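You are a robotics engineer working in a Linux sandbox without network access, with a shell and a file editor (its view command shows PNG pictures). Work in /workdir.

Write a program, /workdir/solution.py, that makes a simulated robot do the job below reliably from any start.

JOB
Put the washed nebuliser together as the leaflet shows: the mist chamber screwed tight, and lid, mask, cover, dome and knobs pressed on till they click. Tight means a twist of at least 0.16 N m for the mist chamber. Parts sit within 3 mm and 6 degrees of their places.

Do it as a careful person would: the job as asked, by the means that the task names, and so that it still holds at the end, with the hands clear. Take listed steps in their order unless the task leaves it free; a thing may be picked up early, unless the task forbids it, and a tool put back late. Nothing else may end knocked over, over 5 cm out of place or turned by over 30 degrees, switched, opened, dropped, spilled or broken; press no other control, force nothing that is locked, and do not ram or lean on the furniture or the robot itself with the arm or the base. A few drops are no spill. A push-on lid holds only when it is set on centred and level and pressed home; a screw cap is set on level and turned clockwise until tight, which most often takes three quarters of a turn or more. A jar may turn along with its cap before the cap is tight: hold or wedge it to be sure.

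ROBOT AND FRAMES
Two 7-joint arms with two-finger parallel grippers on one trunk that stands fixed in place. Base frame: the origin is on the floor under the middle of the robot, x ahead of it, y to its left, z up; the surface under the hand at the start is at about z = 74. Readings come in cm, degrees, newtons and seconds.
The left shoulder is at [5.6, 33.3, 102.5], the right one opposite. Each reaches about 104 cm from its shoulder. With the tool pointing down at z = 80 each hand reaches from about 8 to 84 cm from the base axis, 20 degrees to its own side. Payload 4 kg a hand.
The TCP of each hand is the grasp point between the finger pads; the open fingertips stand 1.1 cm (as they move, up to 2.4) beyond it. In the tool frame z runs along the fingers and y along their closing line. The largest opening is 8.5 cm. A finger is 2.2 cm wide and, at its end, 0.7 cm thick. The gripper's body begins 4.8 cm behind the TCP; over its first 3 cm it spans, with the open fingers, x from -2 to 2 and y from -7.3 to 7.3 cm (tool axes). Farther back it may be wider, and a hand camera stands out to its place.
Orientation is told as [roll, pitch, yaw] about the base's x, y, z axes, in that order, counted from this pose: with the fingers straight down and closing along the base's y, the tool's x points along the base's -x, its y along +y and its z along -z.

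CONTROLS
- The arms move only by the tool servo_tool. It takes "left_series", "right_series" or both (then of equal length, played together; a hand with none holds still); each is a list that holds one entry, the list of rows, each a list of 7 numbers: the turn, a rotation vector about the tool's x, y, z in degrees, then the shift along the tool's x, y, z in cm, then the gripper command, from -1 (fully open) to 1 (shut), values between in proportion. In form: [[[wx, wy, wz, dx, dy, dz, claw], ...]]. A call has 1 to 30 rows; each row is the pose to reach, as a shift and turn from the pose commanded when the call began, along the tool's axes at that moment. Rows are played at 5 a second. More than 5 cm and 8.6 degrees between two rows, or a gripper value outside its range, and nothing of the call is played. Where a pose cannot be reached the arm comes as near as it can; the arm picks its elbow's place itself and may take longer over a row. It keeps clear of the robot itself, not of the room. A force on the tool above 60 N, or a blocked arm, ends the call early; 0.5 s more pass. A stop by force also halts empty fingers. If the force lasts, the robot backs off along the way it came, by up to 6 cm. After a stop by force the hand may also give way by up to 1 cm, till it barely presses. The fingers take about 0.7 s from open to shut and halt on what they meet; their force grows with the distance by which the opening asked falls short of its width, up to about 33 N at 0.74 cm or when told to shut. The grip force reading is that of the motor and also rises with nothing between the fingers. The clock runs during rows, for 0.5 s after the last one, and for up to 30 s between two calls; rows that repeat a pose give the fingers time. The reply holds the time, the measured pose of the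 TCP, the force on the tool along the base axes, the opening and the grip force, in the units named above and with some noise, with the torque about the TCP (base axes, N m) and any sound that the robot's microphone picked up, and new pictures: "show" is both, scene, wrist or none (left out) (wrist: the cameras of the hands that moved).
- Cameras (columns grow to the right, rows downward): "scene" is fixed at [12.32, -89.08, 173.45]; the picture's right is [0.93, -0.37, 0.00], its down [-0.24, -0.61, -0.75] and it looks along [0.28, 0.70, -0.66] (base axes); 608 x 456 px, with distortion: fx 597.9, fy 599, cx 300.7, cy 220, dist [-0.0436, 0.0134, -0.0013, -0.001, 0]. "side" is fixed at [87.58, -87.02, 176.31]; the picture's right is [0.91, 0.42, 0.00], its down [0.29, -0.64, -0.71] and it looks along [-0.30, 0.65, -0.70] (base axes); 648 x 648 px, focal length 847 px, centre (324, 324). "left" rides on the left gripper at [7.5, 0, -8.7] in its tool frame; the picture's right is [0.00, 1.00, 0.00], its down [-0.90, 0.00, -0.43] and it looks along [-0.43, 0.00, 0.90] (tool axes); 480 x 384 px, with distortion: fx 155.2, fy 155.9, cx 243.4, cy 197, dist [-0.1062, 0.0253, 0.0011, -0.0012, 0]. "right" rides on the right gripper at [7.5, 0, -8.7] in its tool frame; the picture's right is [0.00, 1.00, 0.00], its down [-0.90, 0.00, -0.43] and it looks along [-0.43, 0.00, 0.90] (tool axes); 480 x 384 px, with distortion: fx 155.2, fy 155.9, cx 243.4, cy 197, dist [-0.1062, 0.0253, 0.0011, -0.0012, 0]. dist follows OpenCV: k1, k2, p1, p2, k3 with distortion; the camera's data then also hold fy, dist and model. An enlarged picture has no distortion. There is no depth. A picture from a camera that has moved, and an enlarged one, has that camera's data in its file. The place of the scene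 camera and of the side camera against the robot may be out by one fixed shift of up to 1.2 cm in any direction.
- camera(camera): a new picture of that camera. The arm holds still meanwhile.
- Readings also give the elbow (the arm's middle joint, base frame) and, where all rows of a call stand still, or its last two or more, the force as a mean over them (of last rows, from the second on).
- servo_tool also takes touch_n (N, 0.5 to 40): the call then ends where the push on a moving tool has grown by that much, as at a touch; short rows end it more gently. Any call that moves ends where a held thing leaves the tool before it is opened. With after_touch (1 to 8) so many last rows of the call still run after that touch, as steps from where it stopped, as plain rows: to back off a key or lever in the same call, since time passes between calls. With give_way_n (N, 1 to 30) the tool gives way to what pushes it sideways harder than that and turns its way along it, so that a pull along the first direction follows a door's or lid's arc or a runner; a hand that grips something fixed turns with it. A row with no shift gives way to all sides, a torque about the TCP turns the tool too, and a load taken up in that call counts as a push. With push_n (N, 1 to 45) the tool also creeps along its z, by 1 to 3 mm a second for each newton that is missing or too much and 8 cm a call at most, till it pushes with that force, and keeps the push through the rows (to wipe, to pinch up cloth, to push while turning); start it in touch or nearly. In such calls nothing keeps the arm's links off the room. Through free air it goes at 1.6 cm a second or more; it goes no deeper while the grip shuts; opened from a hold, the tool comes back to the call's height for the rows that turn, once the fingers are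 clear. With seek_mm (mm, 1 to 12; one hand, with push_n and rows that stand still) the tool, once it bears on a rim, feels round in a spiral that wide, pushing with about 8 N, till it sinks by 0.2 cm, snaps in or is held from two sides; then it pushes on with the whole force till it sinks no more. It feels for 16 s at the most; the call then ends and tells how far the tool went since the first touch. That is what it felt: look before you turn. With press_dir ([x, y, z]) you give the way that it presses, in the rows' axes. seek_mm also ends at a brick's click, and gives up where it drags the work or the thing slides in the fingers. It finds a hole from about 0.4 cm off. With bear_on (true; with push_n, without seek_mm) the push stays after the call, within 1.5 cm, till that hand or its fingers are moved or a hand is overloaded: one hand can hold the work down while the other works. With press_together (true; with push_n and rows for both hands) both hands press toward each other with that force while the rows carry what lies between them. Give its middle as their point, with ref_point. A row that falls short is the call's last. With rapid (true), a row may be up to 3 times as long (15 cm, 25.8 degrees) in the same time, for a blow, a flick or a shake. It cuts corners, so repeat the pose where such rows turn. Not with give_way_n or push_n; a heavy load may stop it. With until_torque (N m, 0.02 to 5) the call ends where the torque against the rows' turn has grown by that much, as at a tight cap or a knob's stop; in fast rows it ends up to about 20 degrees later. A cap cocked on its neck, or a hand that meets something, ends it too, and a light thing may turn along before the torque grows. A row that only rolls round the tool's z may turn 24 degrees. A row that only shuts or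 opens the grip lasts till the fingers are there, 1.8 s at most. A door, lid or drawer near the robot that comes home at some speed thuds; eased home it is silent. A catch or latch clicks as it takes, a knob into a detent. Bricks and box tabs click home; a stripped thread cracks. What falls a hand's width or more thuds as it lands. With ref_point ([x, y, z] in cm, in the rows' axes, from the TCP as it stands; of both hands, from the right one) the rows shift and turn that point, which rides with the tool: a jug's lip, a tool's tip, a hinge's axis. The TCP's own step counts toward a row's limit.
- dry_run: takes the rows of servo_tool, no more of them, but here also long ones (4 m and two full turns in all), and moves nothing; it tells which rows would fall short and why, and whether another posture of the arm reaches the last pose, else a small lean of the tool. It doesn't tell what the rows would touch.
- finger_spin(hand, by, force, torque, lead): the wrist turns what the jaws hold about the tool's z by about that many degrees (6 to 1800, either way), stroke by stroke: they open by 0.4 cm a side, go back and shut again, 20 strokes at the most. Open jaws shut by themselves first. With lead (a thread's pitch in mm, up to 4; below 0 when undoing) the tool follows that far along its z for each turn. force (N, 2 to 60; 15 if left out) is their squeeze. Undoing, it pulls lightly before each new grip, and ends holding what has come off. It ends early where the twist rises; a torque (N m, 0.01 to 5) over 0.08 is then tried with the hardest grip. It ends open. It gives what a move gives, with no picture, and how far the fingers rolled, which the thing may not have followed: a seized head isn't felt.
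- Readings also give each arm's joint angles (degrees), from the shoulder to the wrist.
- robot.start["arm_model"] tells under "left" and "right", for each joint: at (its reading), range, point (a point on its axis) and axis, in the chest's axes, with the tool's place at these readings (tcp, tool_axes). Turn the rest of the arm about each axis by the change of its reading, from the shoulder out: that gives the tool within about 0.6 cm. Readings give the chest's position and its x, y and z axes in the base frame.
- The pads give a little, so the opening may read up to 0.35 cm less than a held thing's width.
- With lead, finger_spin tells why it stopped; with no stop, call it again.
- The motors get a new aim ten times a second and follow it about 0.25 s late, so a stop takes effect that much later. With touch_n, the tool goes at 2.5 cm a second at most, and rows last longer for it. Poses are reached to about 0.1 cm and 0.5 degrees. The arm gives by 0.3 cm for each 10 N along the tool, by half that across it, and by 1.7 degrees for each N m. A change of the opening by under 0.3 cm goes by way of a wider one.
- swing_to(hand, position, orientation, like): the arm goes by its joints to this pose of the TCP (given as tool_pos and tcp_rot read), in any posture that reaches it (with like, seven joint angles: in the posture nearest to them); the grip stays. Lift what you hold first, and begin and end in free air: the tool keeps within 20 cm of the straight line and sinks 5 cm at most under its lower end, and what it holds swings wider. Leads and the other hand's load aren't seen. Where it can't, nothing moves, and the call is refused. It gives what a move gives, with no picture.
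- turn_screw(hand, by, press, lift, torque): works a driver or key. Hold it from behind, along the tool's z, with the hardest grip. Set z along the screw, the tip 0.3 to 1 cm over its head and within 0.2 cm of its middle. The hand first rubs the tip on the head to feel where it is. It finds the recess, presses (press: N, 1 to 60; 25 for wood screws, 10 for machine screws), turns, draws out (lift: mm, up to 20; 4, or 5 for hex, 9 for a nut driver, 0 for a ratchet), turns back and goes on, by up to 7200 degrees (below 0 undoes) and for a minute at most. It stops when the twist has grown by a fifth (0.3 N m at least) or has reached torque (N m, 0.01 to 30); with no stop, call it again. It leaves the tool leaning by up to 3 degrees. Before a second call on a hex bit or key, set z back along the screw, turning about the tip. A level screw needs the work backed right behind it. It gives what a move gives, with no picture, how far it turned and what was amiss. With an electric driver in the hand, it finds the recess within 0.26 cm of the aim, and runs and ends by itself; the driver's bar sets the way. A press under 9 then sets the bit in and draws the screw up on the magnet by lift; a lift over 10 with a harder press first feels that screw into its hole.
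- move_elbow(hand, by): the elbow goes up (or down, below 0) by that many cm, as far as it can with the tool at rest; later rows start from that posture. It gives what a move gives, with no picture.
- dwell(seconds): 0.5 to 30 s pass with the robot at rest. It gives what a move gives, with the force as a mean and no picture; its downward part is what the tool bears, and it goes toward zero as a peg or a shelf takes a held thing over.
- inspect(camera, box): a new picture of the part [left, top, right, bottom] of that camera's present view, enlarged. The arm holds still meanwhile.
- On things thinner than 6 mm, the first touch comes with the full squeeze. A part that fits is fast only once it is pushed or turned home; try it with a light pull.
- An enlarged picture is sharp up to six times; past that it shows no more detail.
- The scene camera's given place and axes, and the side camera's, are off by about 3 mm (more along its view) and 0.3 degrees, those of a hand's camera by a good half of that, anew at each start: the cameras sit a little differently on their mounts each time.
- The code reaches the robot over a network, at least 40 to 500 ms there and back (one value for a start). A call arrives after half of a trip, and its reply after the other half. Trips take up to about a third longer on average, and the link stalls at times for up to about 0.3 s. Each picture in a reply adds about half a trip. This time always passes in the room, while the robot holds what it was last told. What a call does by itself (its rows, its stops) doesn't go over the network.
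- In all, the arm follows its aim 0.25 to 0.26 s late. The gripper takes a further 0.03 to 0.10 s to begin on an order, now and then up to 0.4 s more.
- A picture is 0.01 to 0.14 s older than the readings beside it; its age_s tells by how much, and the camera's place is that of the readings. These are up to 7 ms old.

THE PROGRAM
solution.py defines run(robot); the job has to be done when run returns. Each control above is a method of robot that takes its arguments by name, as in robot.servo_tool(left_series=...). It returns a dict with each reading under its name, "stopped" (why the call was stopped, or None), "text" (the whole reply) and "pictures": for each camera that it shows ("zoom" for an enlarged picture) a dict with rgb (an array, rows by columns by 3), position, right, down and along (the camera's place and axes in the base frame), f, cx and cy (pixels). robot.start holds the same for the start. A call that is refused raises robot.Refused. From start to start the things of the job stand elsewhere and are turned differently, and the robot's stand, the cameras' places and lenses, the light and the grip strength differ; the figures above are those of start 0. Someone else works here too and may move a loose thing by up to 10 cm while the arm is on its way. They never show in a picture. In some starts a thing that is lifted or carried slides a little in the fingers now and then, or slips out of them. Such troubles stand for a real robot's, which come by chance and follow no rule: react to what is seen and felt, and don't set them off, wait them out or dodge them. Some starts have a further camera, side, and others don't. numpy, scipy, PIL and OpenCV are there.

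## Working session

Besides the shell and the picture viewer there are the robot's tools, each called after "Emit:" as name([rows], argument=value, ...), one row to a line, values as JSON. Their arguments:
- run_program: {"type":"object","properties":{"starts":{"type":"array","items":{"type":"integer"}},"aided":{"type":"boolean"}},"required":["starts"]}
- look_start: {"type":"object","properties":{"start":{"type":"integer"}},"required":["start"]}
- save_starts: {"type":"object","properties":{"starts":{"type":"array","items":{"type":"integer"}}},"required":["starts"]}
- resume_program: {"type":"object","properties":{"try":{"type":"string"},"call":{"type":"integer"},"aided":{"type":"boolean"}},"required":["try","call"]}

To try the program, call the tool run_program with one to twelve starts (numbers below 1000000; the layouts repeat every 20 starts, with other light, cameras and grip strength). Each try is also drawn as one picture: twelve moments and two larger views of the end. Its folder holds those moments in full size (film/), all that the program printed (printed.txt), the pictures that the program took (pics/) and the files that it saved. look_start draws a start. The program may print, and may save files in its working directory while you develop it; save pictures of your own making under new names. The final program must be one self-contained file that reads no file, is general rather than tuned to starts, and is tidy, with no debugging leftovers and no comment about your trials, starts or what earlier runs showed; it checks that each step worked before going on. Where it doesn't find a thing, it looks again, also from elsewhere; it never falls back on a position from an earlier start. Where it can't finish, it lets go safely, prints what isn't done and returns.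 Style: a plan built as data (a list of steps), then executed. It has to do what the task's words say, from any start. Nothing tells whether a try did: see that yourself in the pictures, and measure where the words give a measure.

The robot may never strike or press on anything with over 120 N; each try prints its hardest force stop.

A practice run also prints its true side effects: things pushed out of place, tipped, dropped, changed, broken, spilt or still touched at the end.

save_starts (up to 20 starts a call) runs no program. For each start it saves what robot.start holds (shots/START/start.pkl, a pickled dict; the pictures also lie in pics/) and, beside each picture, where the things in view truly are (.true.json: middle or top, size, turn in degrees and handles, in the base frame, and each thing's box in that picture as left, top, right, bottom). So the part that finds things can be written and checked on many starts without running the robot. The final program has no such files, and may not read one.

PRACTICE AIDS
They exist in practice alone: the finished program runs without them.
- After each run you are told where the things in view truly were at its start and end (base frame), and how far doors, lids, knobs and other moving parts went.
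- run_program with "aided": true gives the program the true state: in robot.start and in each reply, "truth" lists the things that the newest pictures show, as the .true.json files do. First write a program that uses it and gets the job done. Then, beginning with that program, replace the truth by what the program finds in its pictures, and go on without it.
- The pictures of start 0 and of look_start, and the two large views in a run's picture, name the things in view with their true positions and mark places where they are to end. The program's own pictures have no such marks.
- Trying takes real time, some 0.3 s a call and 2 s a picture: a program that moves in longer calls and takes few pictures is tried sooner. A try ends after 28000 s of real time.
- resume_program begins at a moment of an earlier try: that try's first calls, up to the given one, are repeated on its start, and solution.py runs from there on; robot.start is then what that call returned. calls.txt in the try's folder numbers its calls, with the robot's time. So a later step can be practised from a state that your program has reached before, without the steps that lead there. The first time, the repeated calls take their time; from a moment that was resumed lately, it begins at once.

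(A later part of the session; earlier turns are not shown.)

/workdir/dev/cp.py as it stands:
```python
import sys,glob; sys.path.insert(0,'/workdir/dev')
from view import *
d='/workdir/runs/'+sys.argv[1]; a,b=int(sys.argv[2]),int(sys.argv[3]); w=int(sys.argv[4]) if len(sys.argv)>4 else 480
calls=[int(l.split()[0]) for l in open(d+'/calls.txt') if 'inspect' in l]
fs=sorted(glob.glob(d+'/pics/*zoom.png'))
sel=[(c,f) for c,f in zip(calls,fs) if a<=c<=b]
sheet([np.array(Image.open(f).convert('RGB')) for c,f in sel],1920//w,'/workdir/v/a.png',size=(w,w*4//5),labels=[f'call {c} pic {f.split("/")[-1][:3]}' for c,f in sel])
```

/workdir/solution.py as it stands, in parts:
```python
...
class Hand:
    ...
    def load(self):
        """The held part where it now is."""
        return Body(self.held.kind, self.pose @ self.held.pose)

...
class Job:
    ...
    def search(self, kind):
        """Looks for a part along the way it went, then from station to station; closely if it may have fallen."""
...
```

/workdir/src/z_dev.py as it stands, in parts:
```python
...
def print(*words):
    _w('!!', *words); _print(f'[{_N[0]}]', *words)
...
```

Emit:
run_program(starts=[89,90,91,92,93,94,95,96,97,98])

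```text
start 89: the program ran to its end; ended at 616 s after 319 calls; force stops 0; side effects: none; picture: runs/034_start89/film.png
truly, at the start (base frame, cm): nebuliser unit middle [48.9, -5.4, 78.6], turned -92.0 degrees; tank seal middle [41.3, 17.2, 74.7], turned 39.0 degrees; solution cup middle [51.0, 23.1, 75.8], turned 88.0 degrees; splash guard middle [57.2, 13.6, 75.6], turned 134.0 degrees; air duct middle [71.3, -36.4, 76.0], turned -109.0 degrees; air filter middle [41.0, -27.4, 75.0], turned -47.0 degrees; water float middle [48.9, -24.0, 75.2], turned 94.0 degrees; mist chamber middle [65.1, -1.1, 77.7], turned -135.0 degrees; chamber lid middle [60.7, 28.7, 75.7], turned -21.0 degrees; round face mask middle [31.9, 3.0, 76.7], turned 19.0 degrees; filter cover middle [65.3, -11.6, 75.2], turned 89.0 degrees; float dome middle [58.6, -21.5, 75.7], turned -177.0 degrees; control knob middle [62.7, -36.7, 74.9], turned 17.0 degrees; control knob middle [48.1, -32.5, 74.9], turned 174.0 degrees; battery pack middle [65.0, -52.0, 80.8], turned -90.0 degrees; black plug middle [49.6, -56.0, 74.7], turned -90.0 degrees
truly, at the end (base frame, cm): nebuliser unit middle [48.9, -5.4, 78.6], turned -92.0 degrees; tank seal middle [49.9, 0.8, 83.1], turned 22.0 degrees; solution cup middle [49.9, 0.7, 83.4], turned 74.0 degrees; splash guard middle [49.8, 0.8, 88.7], turned 120.0 degrees; air duct middle [53.9, -6.4, 83.0], turned -91.0 degrees; air filter middle [52.3, -13.9, 82.0], turned -31.0 degrees; water float middle [48.5, -6.6, 82.2], turned -176.0 degrees; mist chamber middle [49.9, 0.8, 85.6], turned 64.0 degrees; chamber lid middle [50.0, 0.8, 90.3], turned -7.0 degrees; round face mask middle [50.0, 0.8, 92.5], turned 34.0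 degrees; filter cover middle [52.3, -13.9, 82.3], turned 60.0 degrees; float dome middle [48.5, -6.6, 82.7], turned -133.0 degrees; control knob middle [44.7, -14.1, 81.9], turned 45.0 degrees; control knob middle [44.2, -8.8, 81.9], turned -158.0 degrees; thumb nut middle [36.5, 50.0, 74.8], turned 90.0 degrees; thumb nut middle [36.5, 56.0, 74.8], turned 90.0 degrees
The nebuliser is put together.

start 90: the program ran to its end; ended at 608 s after 334 calls; force stops 0; side effects: none; picture: runs/034_start90/film.png
truly, at the start (base frame, cm): nebuliser unit middle [54.0, -2.0, 78.6], turned -90.0 degrees; tank seal middle [68.1, 1.9, 74.7], turned 60.0 degrees; solution cup middle [35.6, 19.0, 75.8], turned -162.0 degrees; splash guard middle [61.7, 27.2, 75.6], turned -135.0 degrees; air duct middle [49.2, -20.9, 76.0], turned 12.0 degrees; air filter middle [42.0, 5.1, 75.0], turned 170.0 degrees; water float middle [71.9, -30.2, 75.2], turned 160.0 degrees; mist chamber middle [54.2, 18.3, 77.7], turned -75.0 degrees; chamber lid middle [35.4, 6.4, 75.7], turned 81.0 degrees; round face mask middle [71.6, 29.4, 76.7], turned -138.0 degrees; filter cover middle [43.5, -30.5, 75.2], turned -95.0 degrees; float dome middle [40.7, -41.6, 75.7], turned 130.0 degrees; control knob middle [34.9, -10.2, 74.9], turned 18.0 degrees; control knob middle [58.4, -31.6, 74.9], turned 69.0 degrees; thumb nut middle [41.5, 44.0, 74.8], turned 90.0 degrees; clamp bar middle [57.0, 43.5, 74.6], turned -90.0 degrees
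truly, at the end (base frame, cm): nebuliser unit middle [54.0, -2.0, 78.6], turned -91.0 degrees; tank seal middle [54.9, 4.2, 83.1], turned 44.0 degrees; solution cup middle [54.9, 4.2, 83.4], turned -163.0 degrees; splash guard middle [54.8, 4.2, 88.7], turned -165.0 degrees; air duct middle [59.0, -3.0, 83.0], turned 89.0 degrees; air filter middle [57.5, -10.4, 82.0], turned -55.0 degrees; water float middle [53.6, -3.3, 82.2], turned 129.0 degrees; mist chamber middle [54.9, 4.2, 85.6], turned 94.0 degrees; chamber lid middle [54.8, 4.2, 90.3], turned 96.0 degrees; round face mask middle [54.8, 4.2, 92.5], turned -108.0 degrees; filter cover middle [57.5, -10.4, 82.3], turned -65.0 degrees; float dome middle [53.6, -3.2, 82.7], turned 173.0 degrees; control knob middle [49.4, -5.6, 81.9], turned 7.0 degrees; control knob middle [49.9, -10.8, 81.9], turned 98.0 degrees; thumb nut middle [41.5, 50.0, 74.8], turned 90.0 degrees; thumb nut middle [41.5, 44.0, 74.8], turned 90.0 degrees
The nebuliser is put together.

start 91: the program ran to its end; ended at 584 s after 308 calls; force stops 0; side effects: none; picture: runs/034_start91/film.png
truly, at the start (base frame, cm): nebuliser unit middle [58.7, -11.4, 78.6], turned -21.0 degrees; tank seal middle [61.5, 28.6, 74.7], turned 92.0 degrees; solution cup middle [38.9, -11.1, 75.8], turned -48.0 degrees; splash guard middle [52.1, 8.4, 75.6], turned 153.0 degrees; air duct middle [63.5, -46.6, 76.0], turned -30.0 degrees; air filter middle [66.5, -35.0, 75.0], turned -135.0 degrees; water float middle [39.1, -20.1, 75.2], turned -155.0 degrees; mist chamber middle [44.0, 18.2, 77.7], turned 102.0 degrees; chamber lid middle [62.7, 10.9, 75.7], turned -141.0 degrees; round face mask middle [37.5, 26.3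, 76.7], turned 178.0 degrees; filter cover middle [47.4, -34.1, 75.2], turned -109.0 degrees; float dome middle [37.6, -31.4, 75.7], turned -156.0 degrees; control knob middle [54.1, -27.7, 74.9], turned -65.0 degrees; control knob middle [37.0, -39.2, 74.9], turned 131.0 degrees; thumb nut middle [41.5, 34.0, 74.8], turned 90.0 degrees; clamp bar middle [57.0, 33.5, 74.6], turned -90.0 degrees
truly, at the end (base frame, cm): nebuliser unit middle [58.7, -11.3, 78.6], turned -21.0 degrees; tank seal middle [53.2, -8.4, 83.1], turned 106.0 degrees; solution cup middle [53.3, -8.5, 83.4], turned -48.0 degrees; splash guard middle [53.2, -8.3, 88.7], turned 139.0 degrees; air duct middle [61.4, -7.1, 83.0], turned -21.0 degrees; air filter middle [67.8, -11.1, 82.0], turned -166.0 degrees; water float middle [59.6, -12.1, 82.2], turned -155.0 degrees; mist chamber middle [53.2, -8.3, 85.6], turned -90.0 degrees; chamber lid middle [53.2, -8.3, 90.3], turned -156.0 degrees; round face mask middle [53.2, -8.3, 92.5], turned 146.0 degrees; filter cover middle [67.8, -11.0, 82.3], turned -94.0 degrees; float dome middle [59.6, -12.1, 82.7], turned -142.0 degrees; control knob middle [65.4, -18.3, 81.9], turned -51.0 degrees; control knob middle [60.3, -16.9, 81.9], turned 135.0 degrees; thumb nut middle [41.5, 52.0, 74.8], turned 90.0 degrees; thumb nut middle [41.5, 46.0, 74.8], turned 90.0 degrees
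The nebuliser is put together.

start 92: the program ran to its end; ended at 761 s after 383 calls; force stops 0; side effects: none; picture: runs/034_start92/film.png
truly, at the start (base frame, cm): nebuliser unit middle [44.0, -12.0, 78.6], turned -90.0 degrees; tank seal middle [57.8, 2.8, 74.7], turned -58.0 degrees; solution cup middle [28.0, 2.5, 75.8], turned -89.0 degrees; splash guard middle [27.2, -6.6, 75.6], turned 1.0 degrees; air duct middle [46.6, -48.9, 76.0], turned 149.0 degrees; air filter middle [31.2, -28.9, 75.0], turned 10.0 degrees; water float middle [44.9, -34.3, 75.2], turned -27.0 degrees; mist chamber middle [60.8, 19.7, 77.7], turned 169.0 degrees; chamber lid middle [50.6, 11.6, 75.7], turned 108.0 degrees; round face mask middle [40.5, 20.1, 76.7], turned -171.0 degrees; filter cover middle [57.6, -13.8, 75.2], turned -27.0 degrees; float dome middle [31.1, -20.0, 75.7], turned 148.0 degrees; control knob middle [44.8, -41.0, 74.9], turned 149.0 degrees; control knob middle [59.1, -20.8, 74.9], turned -101.0 degrees; battery pack middle [60.0, -62.0, 80.8], turned -90.0 degrees; nebuliser leaflet middle [75.1, -16.2, 87.3], turned -96.0 degrees
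truly, at the end (base frame, cm): nebuliser unit middle [44.0, -12.0, 78.6], turned -90.0 degrees; tank seal middle [44.7, -5.8, 83.1], turned 2.0 degrees; solution cup middle [44.7, -5.8, 83.4], turned -74.0 degrees; splash guard middle [44.8, -5.8, 88.7], turned -2.0 degrees; air duct middle [49.0, -12.8, 83.0], turned -90.0 degrees; air filter middle [47.5, -20.4, 82.0], turned -115.0 degrees; water float middle [43.6, -13.1, 82.2], turned -90.0 degrees; mist chamber middle [44.8, -5.8, 85.6], turned 8.0 degrees; chamber lid middle [44.8, -5.8, 90.3], turned 93.0 degrees; round face mask middle [44.8, -5.8, 92.5], turned 159.0 degrees; filter cover middle [47.5, -20.4, 82.3], turned 2.0 degrees; float dome middle [43.6, -13.2, 82.7], turned 163.0 degrees; control knob middle [39.3, -15.6, 81.9], turned -122.0 degrees; control knob middle [39.9, -20.8, 81.9], turned -118.0 degrees; winder cheek middle [47.0, 51.0, 76.8], turned -90.0 degrees; winder cheek middle [47.0, 45.0, 76.8], turned -90.0 degrees
water float: it is not where it was seen
air duct: it left the fingers
The nebuliser is put together.

start 93: the program ran to its end; ended at 535 s after 309 calls; force stops 0; side effects: none; picture: runs/034_start93/film.png
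truly, at the start (base frame, cm): nebuliser unit middle [47.9, 0.7, 78.6], turned -92.0 degrees; tank seal middle [57.9, 22.5, 74.7], turned 95.0 degrees; solution cup middle [64.7, 37.6, 75.8], turned 9.0 degrees; splash guard middle [41.0, -16.6, 75.6], turned 140.0 degrees; air duct middle [63.4, 5.0, 76.0], turned -93.0 degrees; air filter middle [48.6, -16.5, 75.0], turned -55.0 degrees; water float middle [58.9, -10.0, 75.2], turned 137.0 degrees; mist chamber middle [30.6, 26.1, 77.7], turned -160.0 degrees; chamber lid middle [49.6, 40.0, 75.7], turned -155.0 degrees; round face mask middle [47.3, 19.6, 76.7], turned -55.0 degrees; filter cover middle [39.6, -29.6, 75.2], turned -107.0 degrees; float dome middle [61.0, -27.1, 75.7], turned 41.0 degrees; control knob middle [36.4, 6.5, 74.9], turned 45.0 degrees; control knob middle [63.6, -5.6, 74.9], turned 161.0 degrees
truly, at the end (base frame, cm): nebuliser unit middle [47.9, 0.7, 78.6], turned -92.0 degrees; tank seal middle [49.0, 6.9, 83.1], turned 60.0 degrees; solution cup middle [52.5, -22.5, 75.9], turned 88.0 degrees; splash guard middle [41.0, -16.6, 75.6], turned 140.0 degrees; air duct middle [52.9, -0.4, 83.0], turned -93.0 degrees; air filter middle [51.2, -7.7, 82.0], turned -98.0 degrees; water float middle [47.4, -0.5, 82.2], turned -178.0 degrees; mist chamber middle [30.6, 26.1, 77.7], turned -160.0 degrees; chamber lid middle [49.6, 40.0, 75.7], turned -155.0 degrees; round face mask middle [47.3, 19.6, 76.7], turned -55.0 degrees; filter cover middle [51.2, -7.8, 82.3], turned -137.0 degrees; float dome middle [47.5, -0.5, 82.7], turned 41.0 degrees; control knob middle [43.2, -2.7, 81.9], turned -150.0 degrees; control knob middle [43.6, -7.9, 81.9], turned 145.0 degrees; thumb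 nut middle [36.5, 49.0, 74.8], turned 90.0 degrees; thumb nut middle [36.5, 55.0, 74.8], turned 90.0 degrees
truly, parts that move: monitor switch turns from -10 (shut) to 10 (open) degrees: -10 at the start, -10 to -10 on the way, -10 at the end
solution cup: it left the fingers
solution cup: the hand fell short
solution cup: the hand fell short
solution cup: the hand fell short
solution cup: the hand fell short
solution cup: the hand fell short
solution cup: the hand fell short
solution cup: the hand fell short
solution cup: the hand fell short
solution cup: the hand fell short
solution cup: the hand fell short
solution cup: the hand fell short
Not done: solution cup, mist chamber, splash guard, chamber lid, face mask

start 94: the program ran to its end; ended at 831 s after 413 calls; force stops 0; side effects: none; picture: runs/034_start94/film.png
truly, at the start (base frame, cm): nebuliser unit middle [59.7, -15.0, 78.6], turned 86.0 degrees; tank seal middle [45.7, 7.7, 74.7], turned -172.0 degrees; solution cup middle [45.4, 28.0, 75.8], turned 141.0 degrees; splash guard middle [68.5, 4.5, 75.6], turned -145.0 degrees; air duct middle [42.2, -13.3, 76.0], turned -6.0 degrees; air filter middle [46.9, -4.9, 75.0], turned -101.0 degrees; water float middle [38.8, -30.0, 75.2], turned -106.0 degrees; mist chamber middle [54.8, 14.6, 77.7], turned -72.0 degrees; chamber lid middle [66.3, 14.8, 75.7], turned 105.0 degrees; round face mask middle [54.6, 30.0, 76.7], turned 99.0 degrees; filter cover middle [49.7, -43.4, 75.2], turned -45.0 degrees; float dome middle [45.5, -30.6, 75.7], turned 114.0 degrees; control knob middle [38.7, -5.3, 74.9], turned 50.0 degrees; control knob middle [76.2, -4.1, 74.9], turned -63.0 degrees; thumb nut middle [46.5, 39.0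, 74.8], turned 90.0 degrees; thumb nut middle [46.5, 45.0, 74.8], turned 90.0 degrees
truly, at the end (base frame, cm): nebuliser unit middle [59.7, -15.0, 78.6], turned 86.0 degrees; tank seal middle [58.4, -21.1, 83.1], turned 84.0 degrees; solution cup middle [58.5, -21.0, 83.4], turned -130.0 degrees; splash guard middle [58.4, -21.0, 88.7], turned -56.0 degrees; air duct middle [54.8, -13.6, 83.0], turned 85.0 degrees; air filter middle [56.7, -6.3, 82.0], turned -87.0 degrees; water float middle [60.1, -13.8, 82.2], turned -91.0 degrees; mist chamber middle [58.4, -21.1, 85.6], turned 65.0 degrees; chamber lid middle [58.4, -21.1, 90.3], turned -77.0 degrees; round face mask middle [58.4, -21.1, 92.5], turned -65.0 degrees; filter cover middle [56.7, -6.3, 82.3], turned -29.0 degrees; float dome middle [60.2, -13.8, 82.7], turned 128.0 degrees; control knob middle [64.6, -11.7, 81.9], turned 22.0 degrees; control knob middle [64.4, -6.5, 81.9], turned -4.0 degrees; thumb nut middle [46.5, 51.0, 74.8], turned 90.0 degrees; thumb nut middle [46.5, 45.0, 74.8], turned 90.0 degrees
The nebuliser is put together.

start 95: the program ran to its end; ended at 671 s after 344 calls; force stops 0; side effects: none; picture: runs/034_start95/film.png
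truly, at the start (base frame, cm): nebuliser unit middle [51.4, -8.3, 78.6], turned 91.0 degrees; tank seal middle [35.3, 10.2, 74.7], turned 93.0 degrees; solution cup middle [49.9, 12.3, 75.8], turned 135.0 degrees; splash guard middle [64.1, 26.0, 75.6], turned 134.0 degrees; air duct middle [58.0, -35.9, 76.0], turned -70.0 degrees; air filter middle [48.6, -41.1, 75.0], turned -86.0 degrees; water float middle [62.7, -27.7, 75.2], turned -131.0 degrees; mist chamber middle [45.8, 24.4, 77.7], turned 89.0 degrees; chamber lid middle [72.4, 3.1, 75.7], turned -5.0 degrees; round face mask middle [60.5, 10.3, 76.7], turned 42.0 degrees; filter cover middle [71.8, -21.1, 75.2], turned 110.0 degrees; float dome middle [38.6, -32.2, 75.7], turned 110.0 degrees; control knob middle [34.9, -7.1, 74.9], turned -139.0 degrees; control knob middle [68.4, -36.1, 74.9], turned -100.0 degrees; thumb nut middle [41.5, 34.0, 74.8], turned 90.0 degrees; clamp bar middle [57.0, 33.5, 74.6], turned -90.0 degrees
truly, at the end (base frame, cm): nebuliser unit middle [51.4, -8.3, 78.6], turned 90.0 degrees; tank seal middle [50.7, -14.6, 83.1], turned 92.0 degrees; solution cup middle [50.8, -14.6, 83.4], turned 120.0 degrees; splash guard middle [50.6, -14.5, 88.7], turned 120.0 degrees; air duct middle [46.4, -7.5, 83.0], turned -90.0 degrees; air filter middle [47.8, 0.1, 82.0], turned -26.0 degrees; water float middle [51.8, -7.1, 82.2], turned -102.0 degrees; mist chamber middle [50.7, -14.5, 85.6], turned -119.0 degrees; chamber lid middle [50.7, -14.5, 90.3], turned -25.0 degrees; round face mask middle [50.7, -14.5, 92.5], turned 56.0 degrees; filter cover middle [47.7, 0.1, 82.3], turned 110.0 degrees; float dome middle [51.8, -7.1, 82.7], turned 138.0 degrees; control knob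 middle [56.0, -4.7, 81.9], turned -154.0 degrees; control knob middle [55.3, 0.5, 81.9], turned -115.0 degrees; thumb nut middle [41.5, 52.0, 74.8], turned 90.0 degrees; thumb nut middle [41.5, 46.0, 74.8], turned 90.0 degrees
The nebuliser is put together.

start 96: the program ran to its end; ended at 682 s after 346 calls; force stops 0; side effects: none; picture: runs/034_start96/film.png
truly, at the start (base frame, cm): nebuliser unit middle [44.7, -2.4, 78.6], turned 86.0 degrees; tank seal middle [40.6, 28.5, 74.7], turned -92.0 degrees; solution cup middle [33.5, 18.3, 75.8], turned -34.0 degrees; splash guard middle [43.1, 17.0, 75.6], turned 109.0 degrees; air duct middle [59.8, 2.7, 76.0], turned 71.0 degrees; air filter middle [52.6, -40.0, 75.0], turned 81.0 degrees; water float middle [38.6, -26.6, 75.2], turned 126.0 degrees; mist chamber middle [66.1, 26.6, 77.7], turned -104.0 degrees; chamber lid middle [60.5, -14.4, 75.7], turned 108.0 degrees; round face mask middle [53.6, 26.7, 76.7], turned -137.0 degrees; filter cover middle [30.6, -41.8, 75.2], turned 138.0 degrees; float dome middle [30.7, -27.9, 75.7], turned -132.0 degrees; control knob middle [52.4, -26.0, 74.9], turned -31.0 degrees; control knob middle [45.4, -33.0, 74.9], turned -75.0 degrees; clamp bar middle [52.0, 38.5, 74.6], turned -90.0 degrees; thumb nut middle [36.5, 39.0, 74.8], turned 90.0 degrees
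truly, at the end (base frame, cm): nebuliser unit middle [44.7, -2.4, 78.6], turned 86.0 degrees; tank seal middle [43.5, -8.5, 83.1], turned -77.0 degrees; solution cup middle [43.5, -8.6, 83.4], turned -50.0 degrees; splash guard middle [43.5, -8.5, 88.7], turned 108.0 degrees; air duct middle [39.8, -1.2, 83.0], turned 86.0 degrees; air filter middle [41.7, 6.1, 82.0], turned 98.0 degrees; water float middle [45.2, -1.2, 82.2], turned 157.0 degrees; mist chamber middle [43.6, -8.5, 85.6], turned 93.0 degrees; chamber lid middle [43.6, -8.5, 90.3], turned 94.0 degrees; round face mask middle [43.6, -8.5, 92.5], turned 178.0 degrees; filter cover middle [41.7, 6.2, 82.3], turned 127.0 degrees; float dome middle [45.2, -1.2, 82.7], turned -132.0 degrees; control knob middle [49.3, 6.1, 81.9], turned -1.0 degrees; control knob middle [49.6, 0.9, 81.9], turned -31.0 degrees; thumb nut middle [36.5, 51.0, 74.8], turned 90.0 degrees; thumb nut middle [36.5, 45.0, 74.8], turned 90.0 degrees
The nebuliser is put together.

start 97: the program ran to its end; ended at 578 s after 328 calls; force stops 0; side effects: none; picture: runs/034_start97/film.png
truly, at the start (base frame, cm): nebuliser unit middle [42.1, -15.1, 78.6], turned -156.0 degrees; tank seal middle [32.0, 3.1, 74.7], turned 163.0 degrees; solution cup middle [49.2, 22.2, 75.8], turned 155.0 degrees; splash guard middle [41.6, 5.2, 75.6], turned 18.0 degrees; air duct middle [59.2, -38.2, 76.0], turned -173.0 degrees; air filter middle [51.2, -48.9, 75.0], turned -46.0 degrees; water float middle [64.3, -15.8, 75.2], turned 87.0 degrees; mist chamber middle [32.8, 16.8, 77.7], turned -96.0 degrees; chamber lid middle [65.3, -7.1, 75.7], turned -171.0 degrees; round face mask middle [56.5, 12.8, 76.7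], turned -47.0 degrees; filter cover middle [66.3, -47.1, 75.2], turned 52.0 degrees; float dome middle [32.5, -45.9, 75.7], turned 4.0 degrees; control knob middle [44.1, -46.2, 74.9], turned 10.0 degrees; control knob middle [48.1, -29.9, 74.9], turned 151.0 degrees; clamp bar middle [52.0, 33.5, 74.6], turned -90.0 degrees; thumb nut middle [36.5, 34.0, 74.8], turned 90.0 degrees
truly, at the end (base frame, cm): nebuliser unit middle [42.1, -15.1, 78.6], turned -156.0 degrees; tank seal middle [48.1, -13.4, 83.1], turned 89.0 degrees; solution cup middle [48.2, -13.4, 83.4], turned 93.0 degrees; splash guard middle [48.0, -13.3, 88.7], turned 18.0 degrees; air duct middle [43.4, -20.0, 83.0], turned -156.0 degrees; air filter middle [36.0, -21.8, 82.0], turned -17.0 degrees; water float middle [40.9, -15.3, 82.2], turned 57.0 degrees; mist chamber middle [48.1, -13.3, 85.6], turned 57.0 degrees; chamber lid middle [48.1, -13.3, 90.3], turned 144.0 degrees; round face mask middle [48.1, -13.3, 92.5], turned -61.0 degrees; filter cover middle [36.0, -21.9, 82.3], turned 7.0 degrees; float dome middle [40.9, -15.3, 82.7], turned 64.0 degrees; control knob middle [37.0, -12.4, 81.9], turned 39.0 degrees; control knob middle [32.5, -15.1, 81.9], turned -149.0 degrees; thumb nut middle [36.5, 52.0, 74.8], turned 90.0 degrees; thumb nut middle [36.5, 46.0, 74.8], turned 90.0 degrees
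The nebuliser is put together.

start 98: the program ran to its end; ended at 641 s after 316 calls; force stops 0; side effects: none; picture: runs/034_start98/film.png
truly, at the start (base frame, cm): nebuliser unit middle [44.2, 7.1, 78.6], turned -97.0 degrees; tank seal middle [30.5, -1.1, 74.7], turned 24.0 degrees; solution cup middle [58.4, 31.7, 75.8], turned 54.0 degrees; splash guard middle [35.3, 38.9, 75.6], turned 18.0 degrees; air duct middle [41.0, -35.5, 76.0], turned -3.0 degrees; air filter middle [31.6, -9.6, 75.0], turned -94.0 degrees; water float middle [69.3, -29.6, 75.2], turned -33.0 degrees; mist chamber middle [58.1, 20.1, 77.7], turned -23.0 degrees; chamber lid middle [29.6, 17.2, 75.7], turned -123.0 degrees; round face mask middle [30.6, 29.6, 76.7], turned 11.0 degrees; filter cover middle [56.4, -25.2, 75.2], turned -95.0 degrees; float dome middle [32.7, -19.8, 75.7], turned 68.0 degrees; control knob middle [54.8, -8.7, 74.9], turned 69.0 degrees; control knob middle [56.6, 1.0, 74.9], turned -22.0 degrees; nebuliser leaflet middle [74.0, 0.0, 87.3], turned -90.0 degrees; clamp bar middle [47.0, 48.5, 74.6], turned -90.0 degrees
truly, at the end (base frame, cm): nebuliser unit middle [44.2, 7.2, 78.6], turned -98.0 degrees; tank seal middle [45.8, 13.2, 83.1], turned -68.0 degrees; solution cup middle [45.9, 13.1, 83.4], turned 69.0 degrees; splash guard middle [45.8, 13.1, 88.7], turned -27.0 degrees; air duct middle [49.0, 5.6, 83.0], turned 82.0 degrees; air filter middle [46.6, -1.7, 82.0], turned -95.0 degrees; water float middle [43.6, 6.1, 82.2], turned -49.0 degrees; mist chamber middle [45.8, 13.2, 85.6], turned 144.0 degrees; chamber lid middle [45.8, 13.2, 90.3], turned -123.0 degrees; round face mask middle [45.8,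 13.2, 92.5], turned -3.0 degrees; filter cover middle [46.5, -1.7, 82.3], turned -65.0 degrees; float dome middle [43.6, 6.0, 82.7], turned 83.0 degrees; control knob middle [39.1, 4.2, 81.9], turned 113.0 degrees; control knob middle [39.0, -1.0, 81.9], turned -55.0 degrees; thumb nut middle [31.5, 49.0, 74.8], turned 90.0 degrees; black plug middle [44.6, -51.0, 74.7], turned -90.0 degrees
truly, parts that move: monitor switch turns from -10 (shut) to 10 (open) degrees: -10 at the start, -10 to -10 on the way, -10 at the end
The nebuliser is put together.
```

```bash
cd /workdir && sed -n '225,275p' runs/034_start93/calls.txt | cut -c1-150 | tr '\n' ';'; python dev/cp.py 034_start93 226 275 384
```

```text
225 376.0 s servo_tool;226 378.2 s servo_tool;227 379.9 s servo_tool;228 381.7 s servo_tool;229 384.1 s servo_tool;230 384.2 s inspect;231 389.4 s servo_tool;232 389.6 s inspect;233 391.9 s servo_tool;234 392.1 s inspect;235 393.6 s servo_tool;236 393.7 s inspect;237 395.6 s servo_tool;238 395.7 s inspect;239 428.3 s servo_tool;240 434.0 s servo_tool;241 437.1 s servo_tool;242 437.2 s inspect;243 438.5 s servo_tool;244 440.6 s servo_tool;245 441.8 s servo_tool;246 443.3 s servo_tool;247 443.4 s inspect;248 449.9 s servo_tool;249 450.9 s servo_tool;250 456.6 s servo_tool;251 458.4 s servo_tool;252 459.9 s servo_tool;253 461.4 s servo_tool;254 463.2 s servo_tool;255 468.4 s servo_tool;256 469.2 s servo_tool;257 470.1 s servo_tool;258 472.3 s servo_tool;259 473.7 s servo_tool;260 475.1 s servo_tool;261 476.2 s servo_tool;262 477.0 s servo_tool;263 479.2 s servo_tool;264 480.3 s servo_tool;265 481.3 s servo_tool;266 482.3 s servo_tool;267 483.2 s servo_tool;268 485.4 s servo_tool;269 486.5 s servo_tool;270 487.5 s servo_tool;271 488.5 s servo_tool;272 489.3 s servo_tool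;273 491.6 s servo_tool;274 492.6 s servo_tool;275 493.6 s servo_tool;
```

View /workdir/runs/034_start93/film.png

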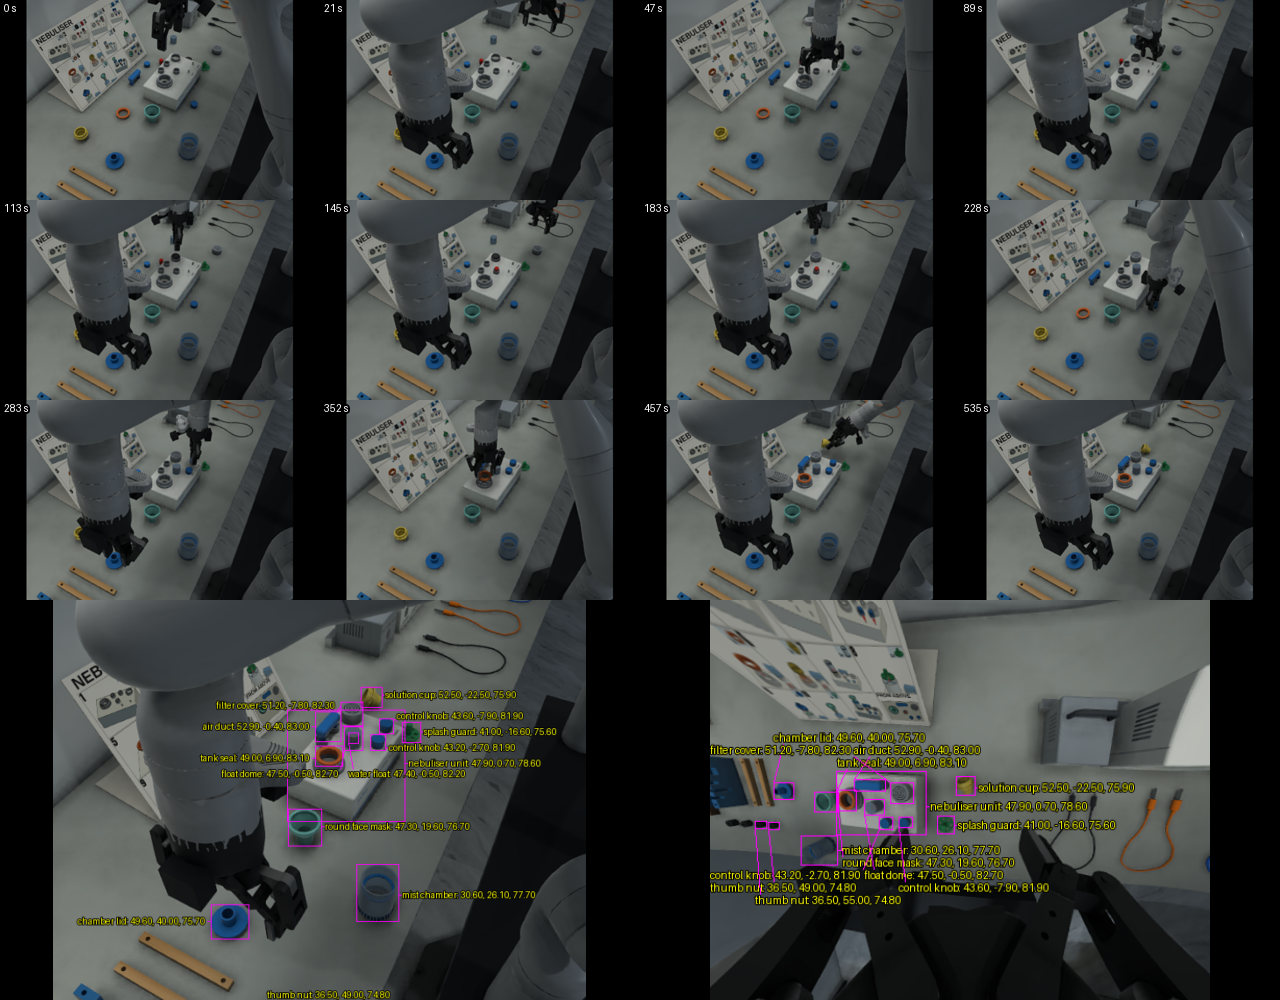

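```bash
cd /workdir && cat > /tmp/probe.py <<'EOF'

def run(robot):
    s = robot.start
    for side in ('right', 'left'):
        print(side, s[side + '_tool_pos'], s[side + '_tcp_rot'], s[side + '_joint angles'], s[side + '_elbow'])
    print(s['text'][:900])
EOF
cat old/final_v4.py /tmp/probe.py > solution.py; python - <<'EOF'
import pickle,glob
s=pickle.load(open(sorted(glob.glob('/workdir/shots/*/start.pkl'))[0],'rb'))
print(s['arm_model']['right']['range'])
EOF
```

```text
[[-175.0, 175.0], [-126.0, 126.0], [-175.0, 175.0], [2.0, 145.0], [-175.0, 175.0], [-117.0, 117.0], [-175.0, 175.0]]
```

Emit:
resume_program(try="034_start93", call=254)

```text
start 93: the program ran to its end; ended at 475 s after 0 calls; force stops 0; side effects: none; picture: runs/035_start93/film.png
truly, at the start (base frame, cm): nebuliser unit middle [47.9, 0.7, 78.6], turned -92.0 degrees; tank seal middle [57.9, 22.5, 74.7], turned 95.0 degrees; solution cup middle [64.7, 37.6, 75.8], turned 9.0 degrees; splash guard middle [41.0, -16.6, 75.6], turned 140.0 degrees; air duct middle [63.4, 5.0, 76.0], turned -93.0 degrees; air filter middle [48.6, -16.5, 75.0], turned -55.0 degrees; water float middle [58.9, -10.0, 75.2], turned 137.0 degrees; mist chamber middle [30.6, 26.1, 77.7], turned -160.0 degrees; chamber lid middle [49.6, 40.0, 75.7], turned -155.0 degrees; round face mask middle [47.3, 19.6, 76.7], turned -55.0 degrees; filter cover middle [39.6, -29.6, 75.2], turned -107.0 degrees; float dome middle [61.0, -27.1, 75.7], turned 41.0 degrees; control knob middle [36.4, 6.5, 74.9], turned 45.0 degrees; control knob middle [63.6, -5.6, 74.9], turned 161.0 degrees
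truly, at the end (base frame, cm): nebuliser unit middle [47.9, 0.7, 78.6], turned -92.0 degrees; tank seal middle [49.0, 6.8, 83.4], turned 60.0 degrees; solution cup middle [51.6, 30.3, 75.8], turned 139.0 degrees; splash guard middle [41.0, -16.6, 75.6], turned 140.0 degrees; air duct middle [52.9, -0.4, 83.0], turned -92.0 degrees; air filter middle [51.2, -7.7, 82.0], turned -98.0 degrees; water float middle [47.4, -0.5, 82.2], turned -178.0 degrees; mist chamber middle [30.6, 26.1, 77.7], turned -160.0 degrees; chamber lid middle [49.6, 40.0, 75.7], turned -155.0 degrees; round face mask middle [47.3, 19.6, 76.7], turned -55.0 degrees; filter cover middle [51.2, -7.8, 82.3], turned -137.0 degrees; float dome middle [47.4, -0.5, 82.8], turned 40.0 degrees; control knob middle [43.2, -2.7, 81.9], turned -150.0 degrees; control knob middle [43.6, -7.9, 81.9], turned 136.0 degrees; battery pack middle [65.0, -47.0, 80.8], turned -90.0 degrees; black plug middle [49.6, -51.0, 74.7], turned -90.0 degrees
truly, parts that move: monitor switch turns from -10 (shut) to 10 (open) degrees: -10 at the start, -10 to -10 on the way, -10 at the end
right [50.41, -22.92, 83.19] [0.2, -40.1, 20.0] [54.4, 55.8, 74.7, 142.9, 59.2, -69.6, 121.0] [27.38, -5.29, 125.52]
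left [37.0, 48.8, 104.79] [0.1, -0.3, 90.8] [-38.8, 6.7, -13.4, 99.3, 1.9, 74.1, 114.2] [9.62, 36.49, 144.38]
time_s: 475.0
left_tool_pos: [37.0, 48.8, 104.79]
left_tcp_rot: [0.1, -0.3, 90.8]
left_wrist_force: [-0.3, -0.3, 0.3]
left_moment: [0.01, 0.01, 0.0]
left_grip_width: 8.51
left_gripper_force: 0.1
left_joint angles: [-38.8, 6.7, -13.4, 99.3, 1.9, 74.1, 114.2]
left_elbow: [9.62, 36.49, 144.38]
right_tool_pos: [50.41, -22.92, 83.19]
right_tcp_rot: [0.2, -40.1, 20.0]
right_wrist_force: [-0.9, 0.0, 0.3]
right_moment: [-0.01, -0.04, 0.02]
right_grip_width: 5.3
right_gripper_force: 0.0
right_joint angles: [54.4, 55.8, 74.7, 142.9, 59.2, -69.6, 121.0]
right_elbow: [27.38, -5.29, 125.52]
right joints allow a turn about the tool's z of: [360.0, -80.0]
chest position: [-0.01, -0.0, 102.48]
chest axes: [[1.0, 0.0, 0.0], [0.0, 1.0, 0.0], [0.0, 0.0, 1.0]]
```

Emit:
resume_program(try="034_start93", call=255)

```text
start 93: the program ran to its end; ended at 480 s after 0 calls; force stops 0; side effects: none; picture: runs/036_start93/film.png
truly, at the start (base frame, cm): nebuliser unit middle [47.9, 0.7, 78.6], turned -92.0 degrees; tank seal middle [57.9, 22.5, 74.7], turned 95.0 degrees; solution cup middle [64.7, 37.6, 75.8], turned 9.0 degrees; splash guard middle [41.0, -16.6, 75.6], turned 140.0 degrees; air duct middle [63.4, 5.0, 76.0], turned -93.0 degrees; air filter middle [48.6, -16.5, 75.0], turned -55.0 degrees; water float middle [58.9, -10.0, 75.2], turned 137.0 degrees; mist chamber middle [30.6, 26.1, 77.7], turned -160.0 degrees; chamber lid middle [49.6, 40.0, 75.7], turned -155.0 degrees; round face mask middle [47.3, 19.6, 76.7], turned -55.0 degrees; filter cover middle [39.6, -29.6, 75.2], turned -107.0 degrees; float dome middle [61.0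, -27.1, 75.7], turned 41.0 degrees; control knob middle [36.4, 6.5, 74.9], turned 45.0 degrees; control knob middle [63.6, -5.6, 74.9], turned 161.0 degrees
truly, at the end (base frame, cm): nebuliser unit middle [47.9, 0.7, 78.6], turned -92.0 degrees; tank seal middle [49.0, 6.8, 83.4], turned 60.0 degrees; solution cup middle [51.6, 30.3, 75.8], turned 139.0 degrees; splash guard middle [41.0, -16.6, 75.6], turned 140.0 degrees; air duct middle [52.9, -0.4, 83.0], turned -92.0 degrees; water float middle [47.4, -0.5, 82.2], turned -178.0 degrees; mist chamber middle [30.6, 26.1, 77.7], turned -160.0 degrees; chamber lid middle [49.6, 40.0, 75.7], turned -155.0 degrees; round face mask middle [47.3, 19.6, 76.7], turned -55.0 degrees; filter cover middle [51.2, -7.8, 82.3], turned -137.0 degrees; float dome middle [47.4, -0.5, 82.8], turned 40.0 degrees; control knob middle [43.2, -2.7, 81.9], turned -150.0 degrees; control knob middle [43.6, -7.9, 81.9], turned 136.0 degrees; battery pack middle [65.0, -47.0, 80.8], turned -90.0 degrees; thumb nut middle [36.5, 49.0, 74.8], turned 90.0 degrees; thumb nut middle [36.5, 55.0, 74.8], turned 90.0 degrees
right [51.51, -27.29, 95.8] [-5.9, 13.8, 176.1] [3.0, 16.3, -1.8, 106.8, 175.1, -42.5, 175.3] [17.88, -33.19, 142.82]
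left [37.01, 48.79, 104.79] [0.1, -0.3, 90.8] [-38.8, 6.7, -13.4, 99.3, 1.9, 74.2, 114.2] [9.62, 36.49, 144.38]
time_s: 480.3
left_tool_pos: [37.01, 48.79, 104.79]
left_tcp_rot: [0.1, -0.3, 90.8]
left_wrist_force: [-0.3, -0.3, 0.3]
left_moment: [0.01, 0.01, 0.0]
left_grip_width: 8.51
left_gripper_force: 0.1
left_joint angles: [-38.8, 6.7, -13.4, 99.3, 1.9, 74.2, 114.2]
left_elbow: [9.62, 36.49, 144.38]
right_tool_pos: [51.51, -27.29, 95.8]
right_tcp_rot: [-5.9, 13.8, 176.1]
right_wrist_force: [-0.9, 0.0, 0.3]
right_moment: [-0.01, -0.04, 0.02]
right_grip_width: 5.3
right_gripper_force: 0.0
right_joint angles: [3.0, 16.3, -1.8, 106.8, 175.1, -42.5, 175.3]
right_elbow: [17.88, -33.19, 142.82]
right hand out of reach, approached as far as the arm can: row 22 (row 22: joint 5, 7 at its end (1 is at the shoulder); short by 0.5 cm and 7.0 degrees)
right joints allow a turn about the tool's z of: [360.0, 0.0]
chest position: [-0.01, -0.0, 102.48]
chest axes: [[1.0, 0.0, 0.0], [0.0, 1.0, 0.0], [0.0, 0.0,
```

```bash
cd /workdir && cp old/final_v4.py solution.py && python - <<'EOF'
import re,glob,collections
rows=[]
for f in glob.glob('runs/0[1-3]*/log.txt'):
    prev=False
    for l in open(f):
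        m=re.search(r'^[\d.]+ (\w) .* J(\[.*?\])',l)
        if m:
            J=eval(m.group(2)); rows.append((f.split('/')[1],J))
print(len(rows))
for name,t in (('J6<0',lambda J:J[5]<0),('J5>120',lambda J:abs(J[4])>120),('J5>90',lambda J:abs(J[4])>90),('old',lambda J:abs(J[0])>135 or abs(J[2])>120)):
    print(name,dict(collections.Counter(r for r,J in rows if t(J))))
EOF
grep -l "fell short" runs/*/printed.txt; grep -h "swing" runs/01[4-9]*/log.txt | awk '$1>30' | cut -c1-230 | head -5
```

```text
14052
J6<0 {'017_start18': 3, '019_start2': 43, '019_start4': 6}
J5>120 {'019_start2': 15}
J5>90 {'019_start2': 47}
old {'032_start71': 5, '030_start42': 1, '019_start2': 6, '021_start42': 1, '017_start14': 29, '019_start3': 2}
runs/019_start1/printed.txt
runs/019_start2/printed.txt
runs/034_start93/printed.txt
1089.7 l swing n=0 {'hand': 'left', 'position': [30.0, 48.0, 104.0], 'orientation': [0.0, 0.0, 89.99999999999999], 'like': [-31.994656875366015, 20.0, 0.0, 85.0, 0.0, 75.0, 121.99465687536603]} -> [30.0, 48.01, 104.01] [0.1, -0.1,
1099.7 l swing n=0 {'hand': 'left', 'position': [30.0, 48.0, 104.0], 'orientation': [0.0, 0.0, 89.99999999999999], 'like': [-31.994656875366015, 20.0, 0.0, 85.0, 0.0, 75.0, 121.99465687536603]} -> [30.02, 48.0, 103.99] [-0.1, 0.1,
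1122.1 l swing n=0 {'hand': 'left', 'position': [30.0, 48.0, 104.0], 'orientation': [0.0, 0.0, 89.99999999999999], 'like': [-31.994656875366015, 20.0, 0.0, 85.0, 0.0, 75.0, 121.99465687536603]} -> [29.95, 47.99, 103.96] [0.3, -0.1
1132.2 l swing n=0 {'hand': 'left', 'position': [30.0, 48.0, 104.0], 'orientation': [0.0, 0.0, 89.99999999999999], 'like': [-31.994656875366015, 20.0, 0.0, 85.0, 0.0, 75.0, 121.99465687536603]} -> [30.01, 47.99, 104.0] [-0.1, 0.1,
1142.4 l swing n=0 {'hand': 'left', 'position': [30.0, 48.0, 104.0], 'orientation': [0.0, 0.0, 89.99999999999999], 'like': [-31.994656875366015, 20.0, 0.0, 85.0, 0.0, 75.0, 121.99465687536603]} -> [29.99, 48.06, 103.96] [-0.2, 0.1
```

```bash
cd /workdir && ls && wc -l src/* solution.py && cmp solution.py old/final_v4.py && echo same
```

```text
build.sh
dev
final.sh
old
pics
runs
shots
solution.py
src
start0
v
    96 src/a_head.py
   213 src/b_shapes.py
    77 src/c_things.py
   325 src/d_vision.py
   212 src/e_hand.py
   207 src/f_bench.py
   532 src/g_job.py
    47 src/z_dev.py
  1643 solution.py
  3352 total
same
```

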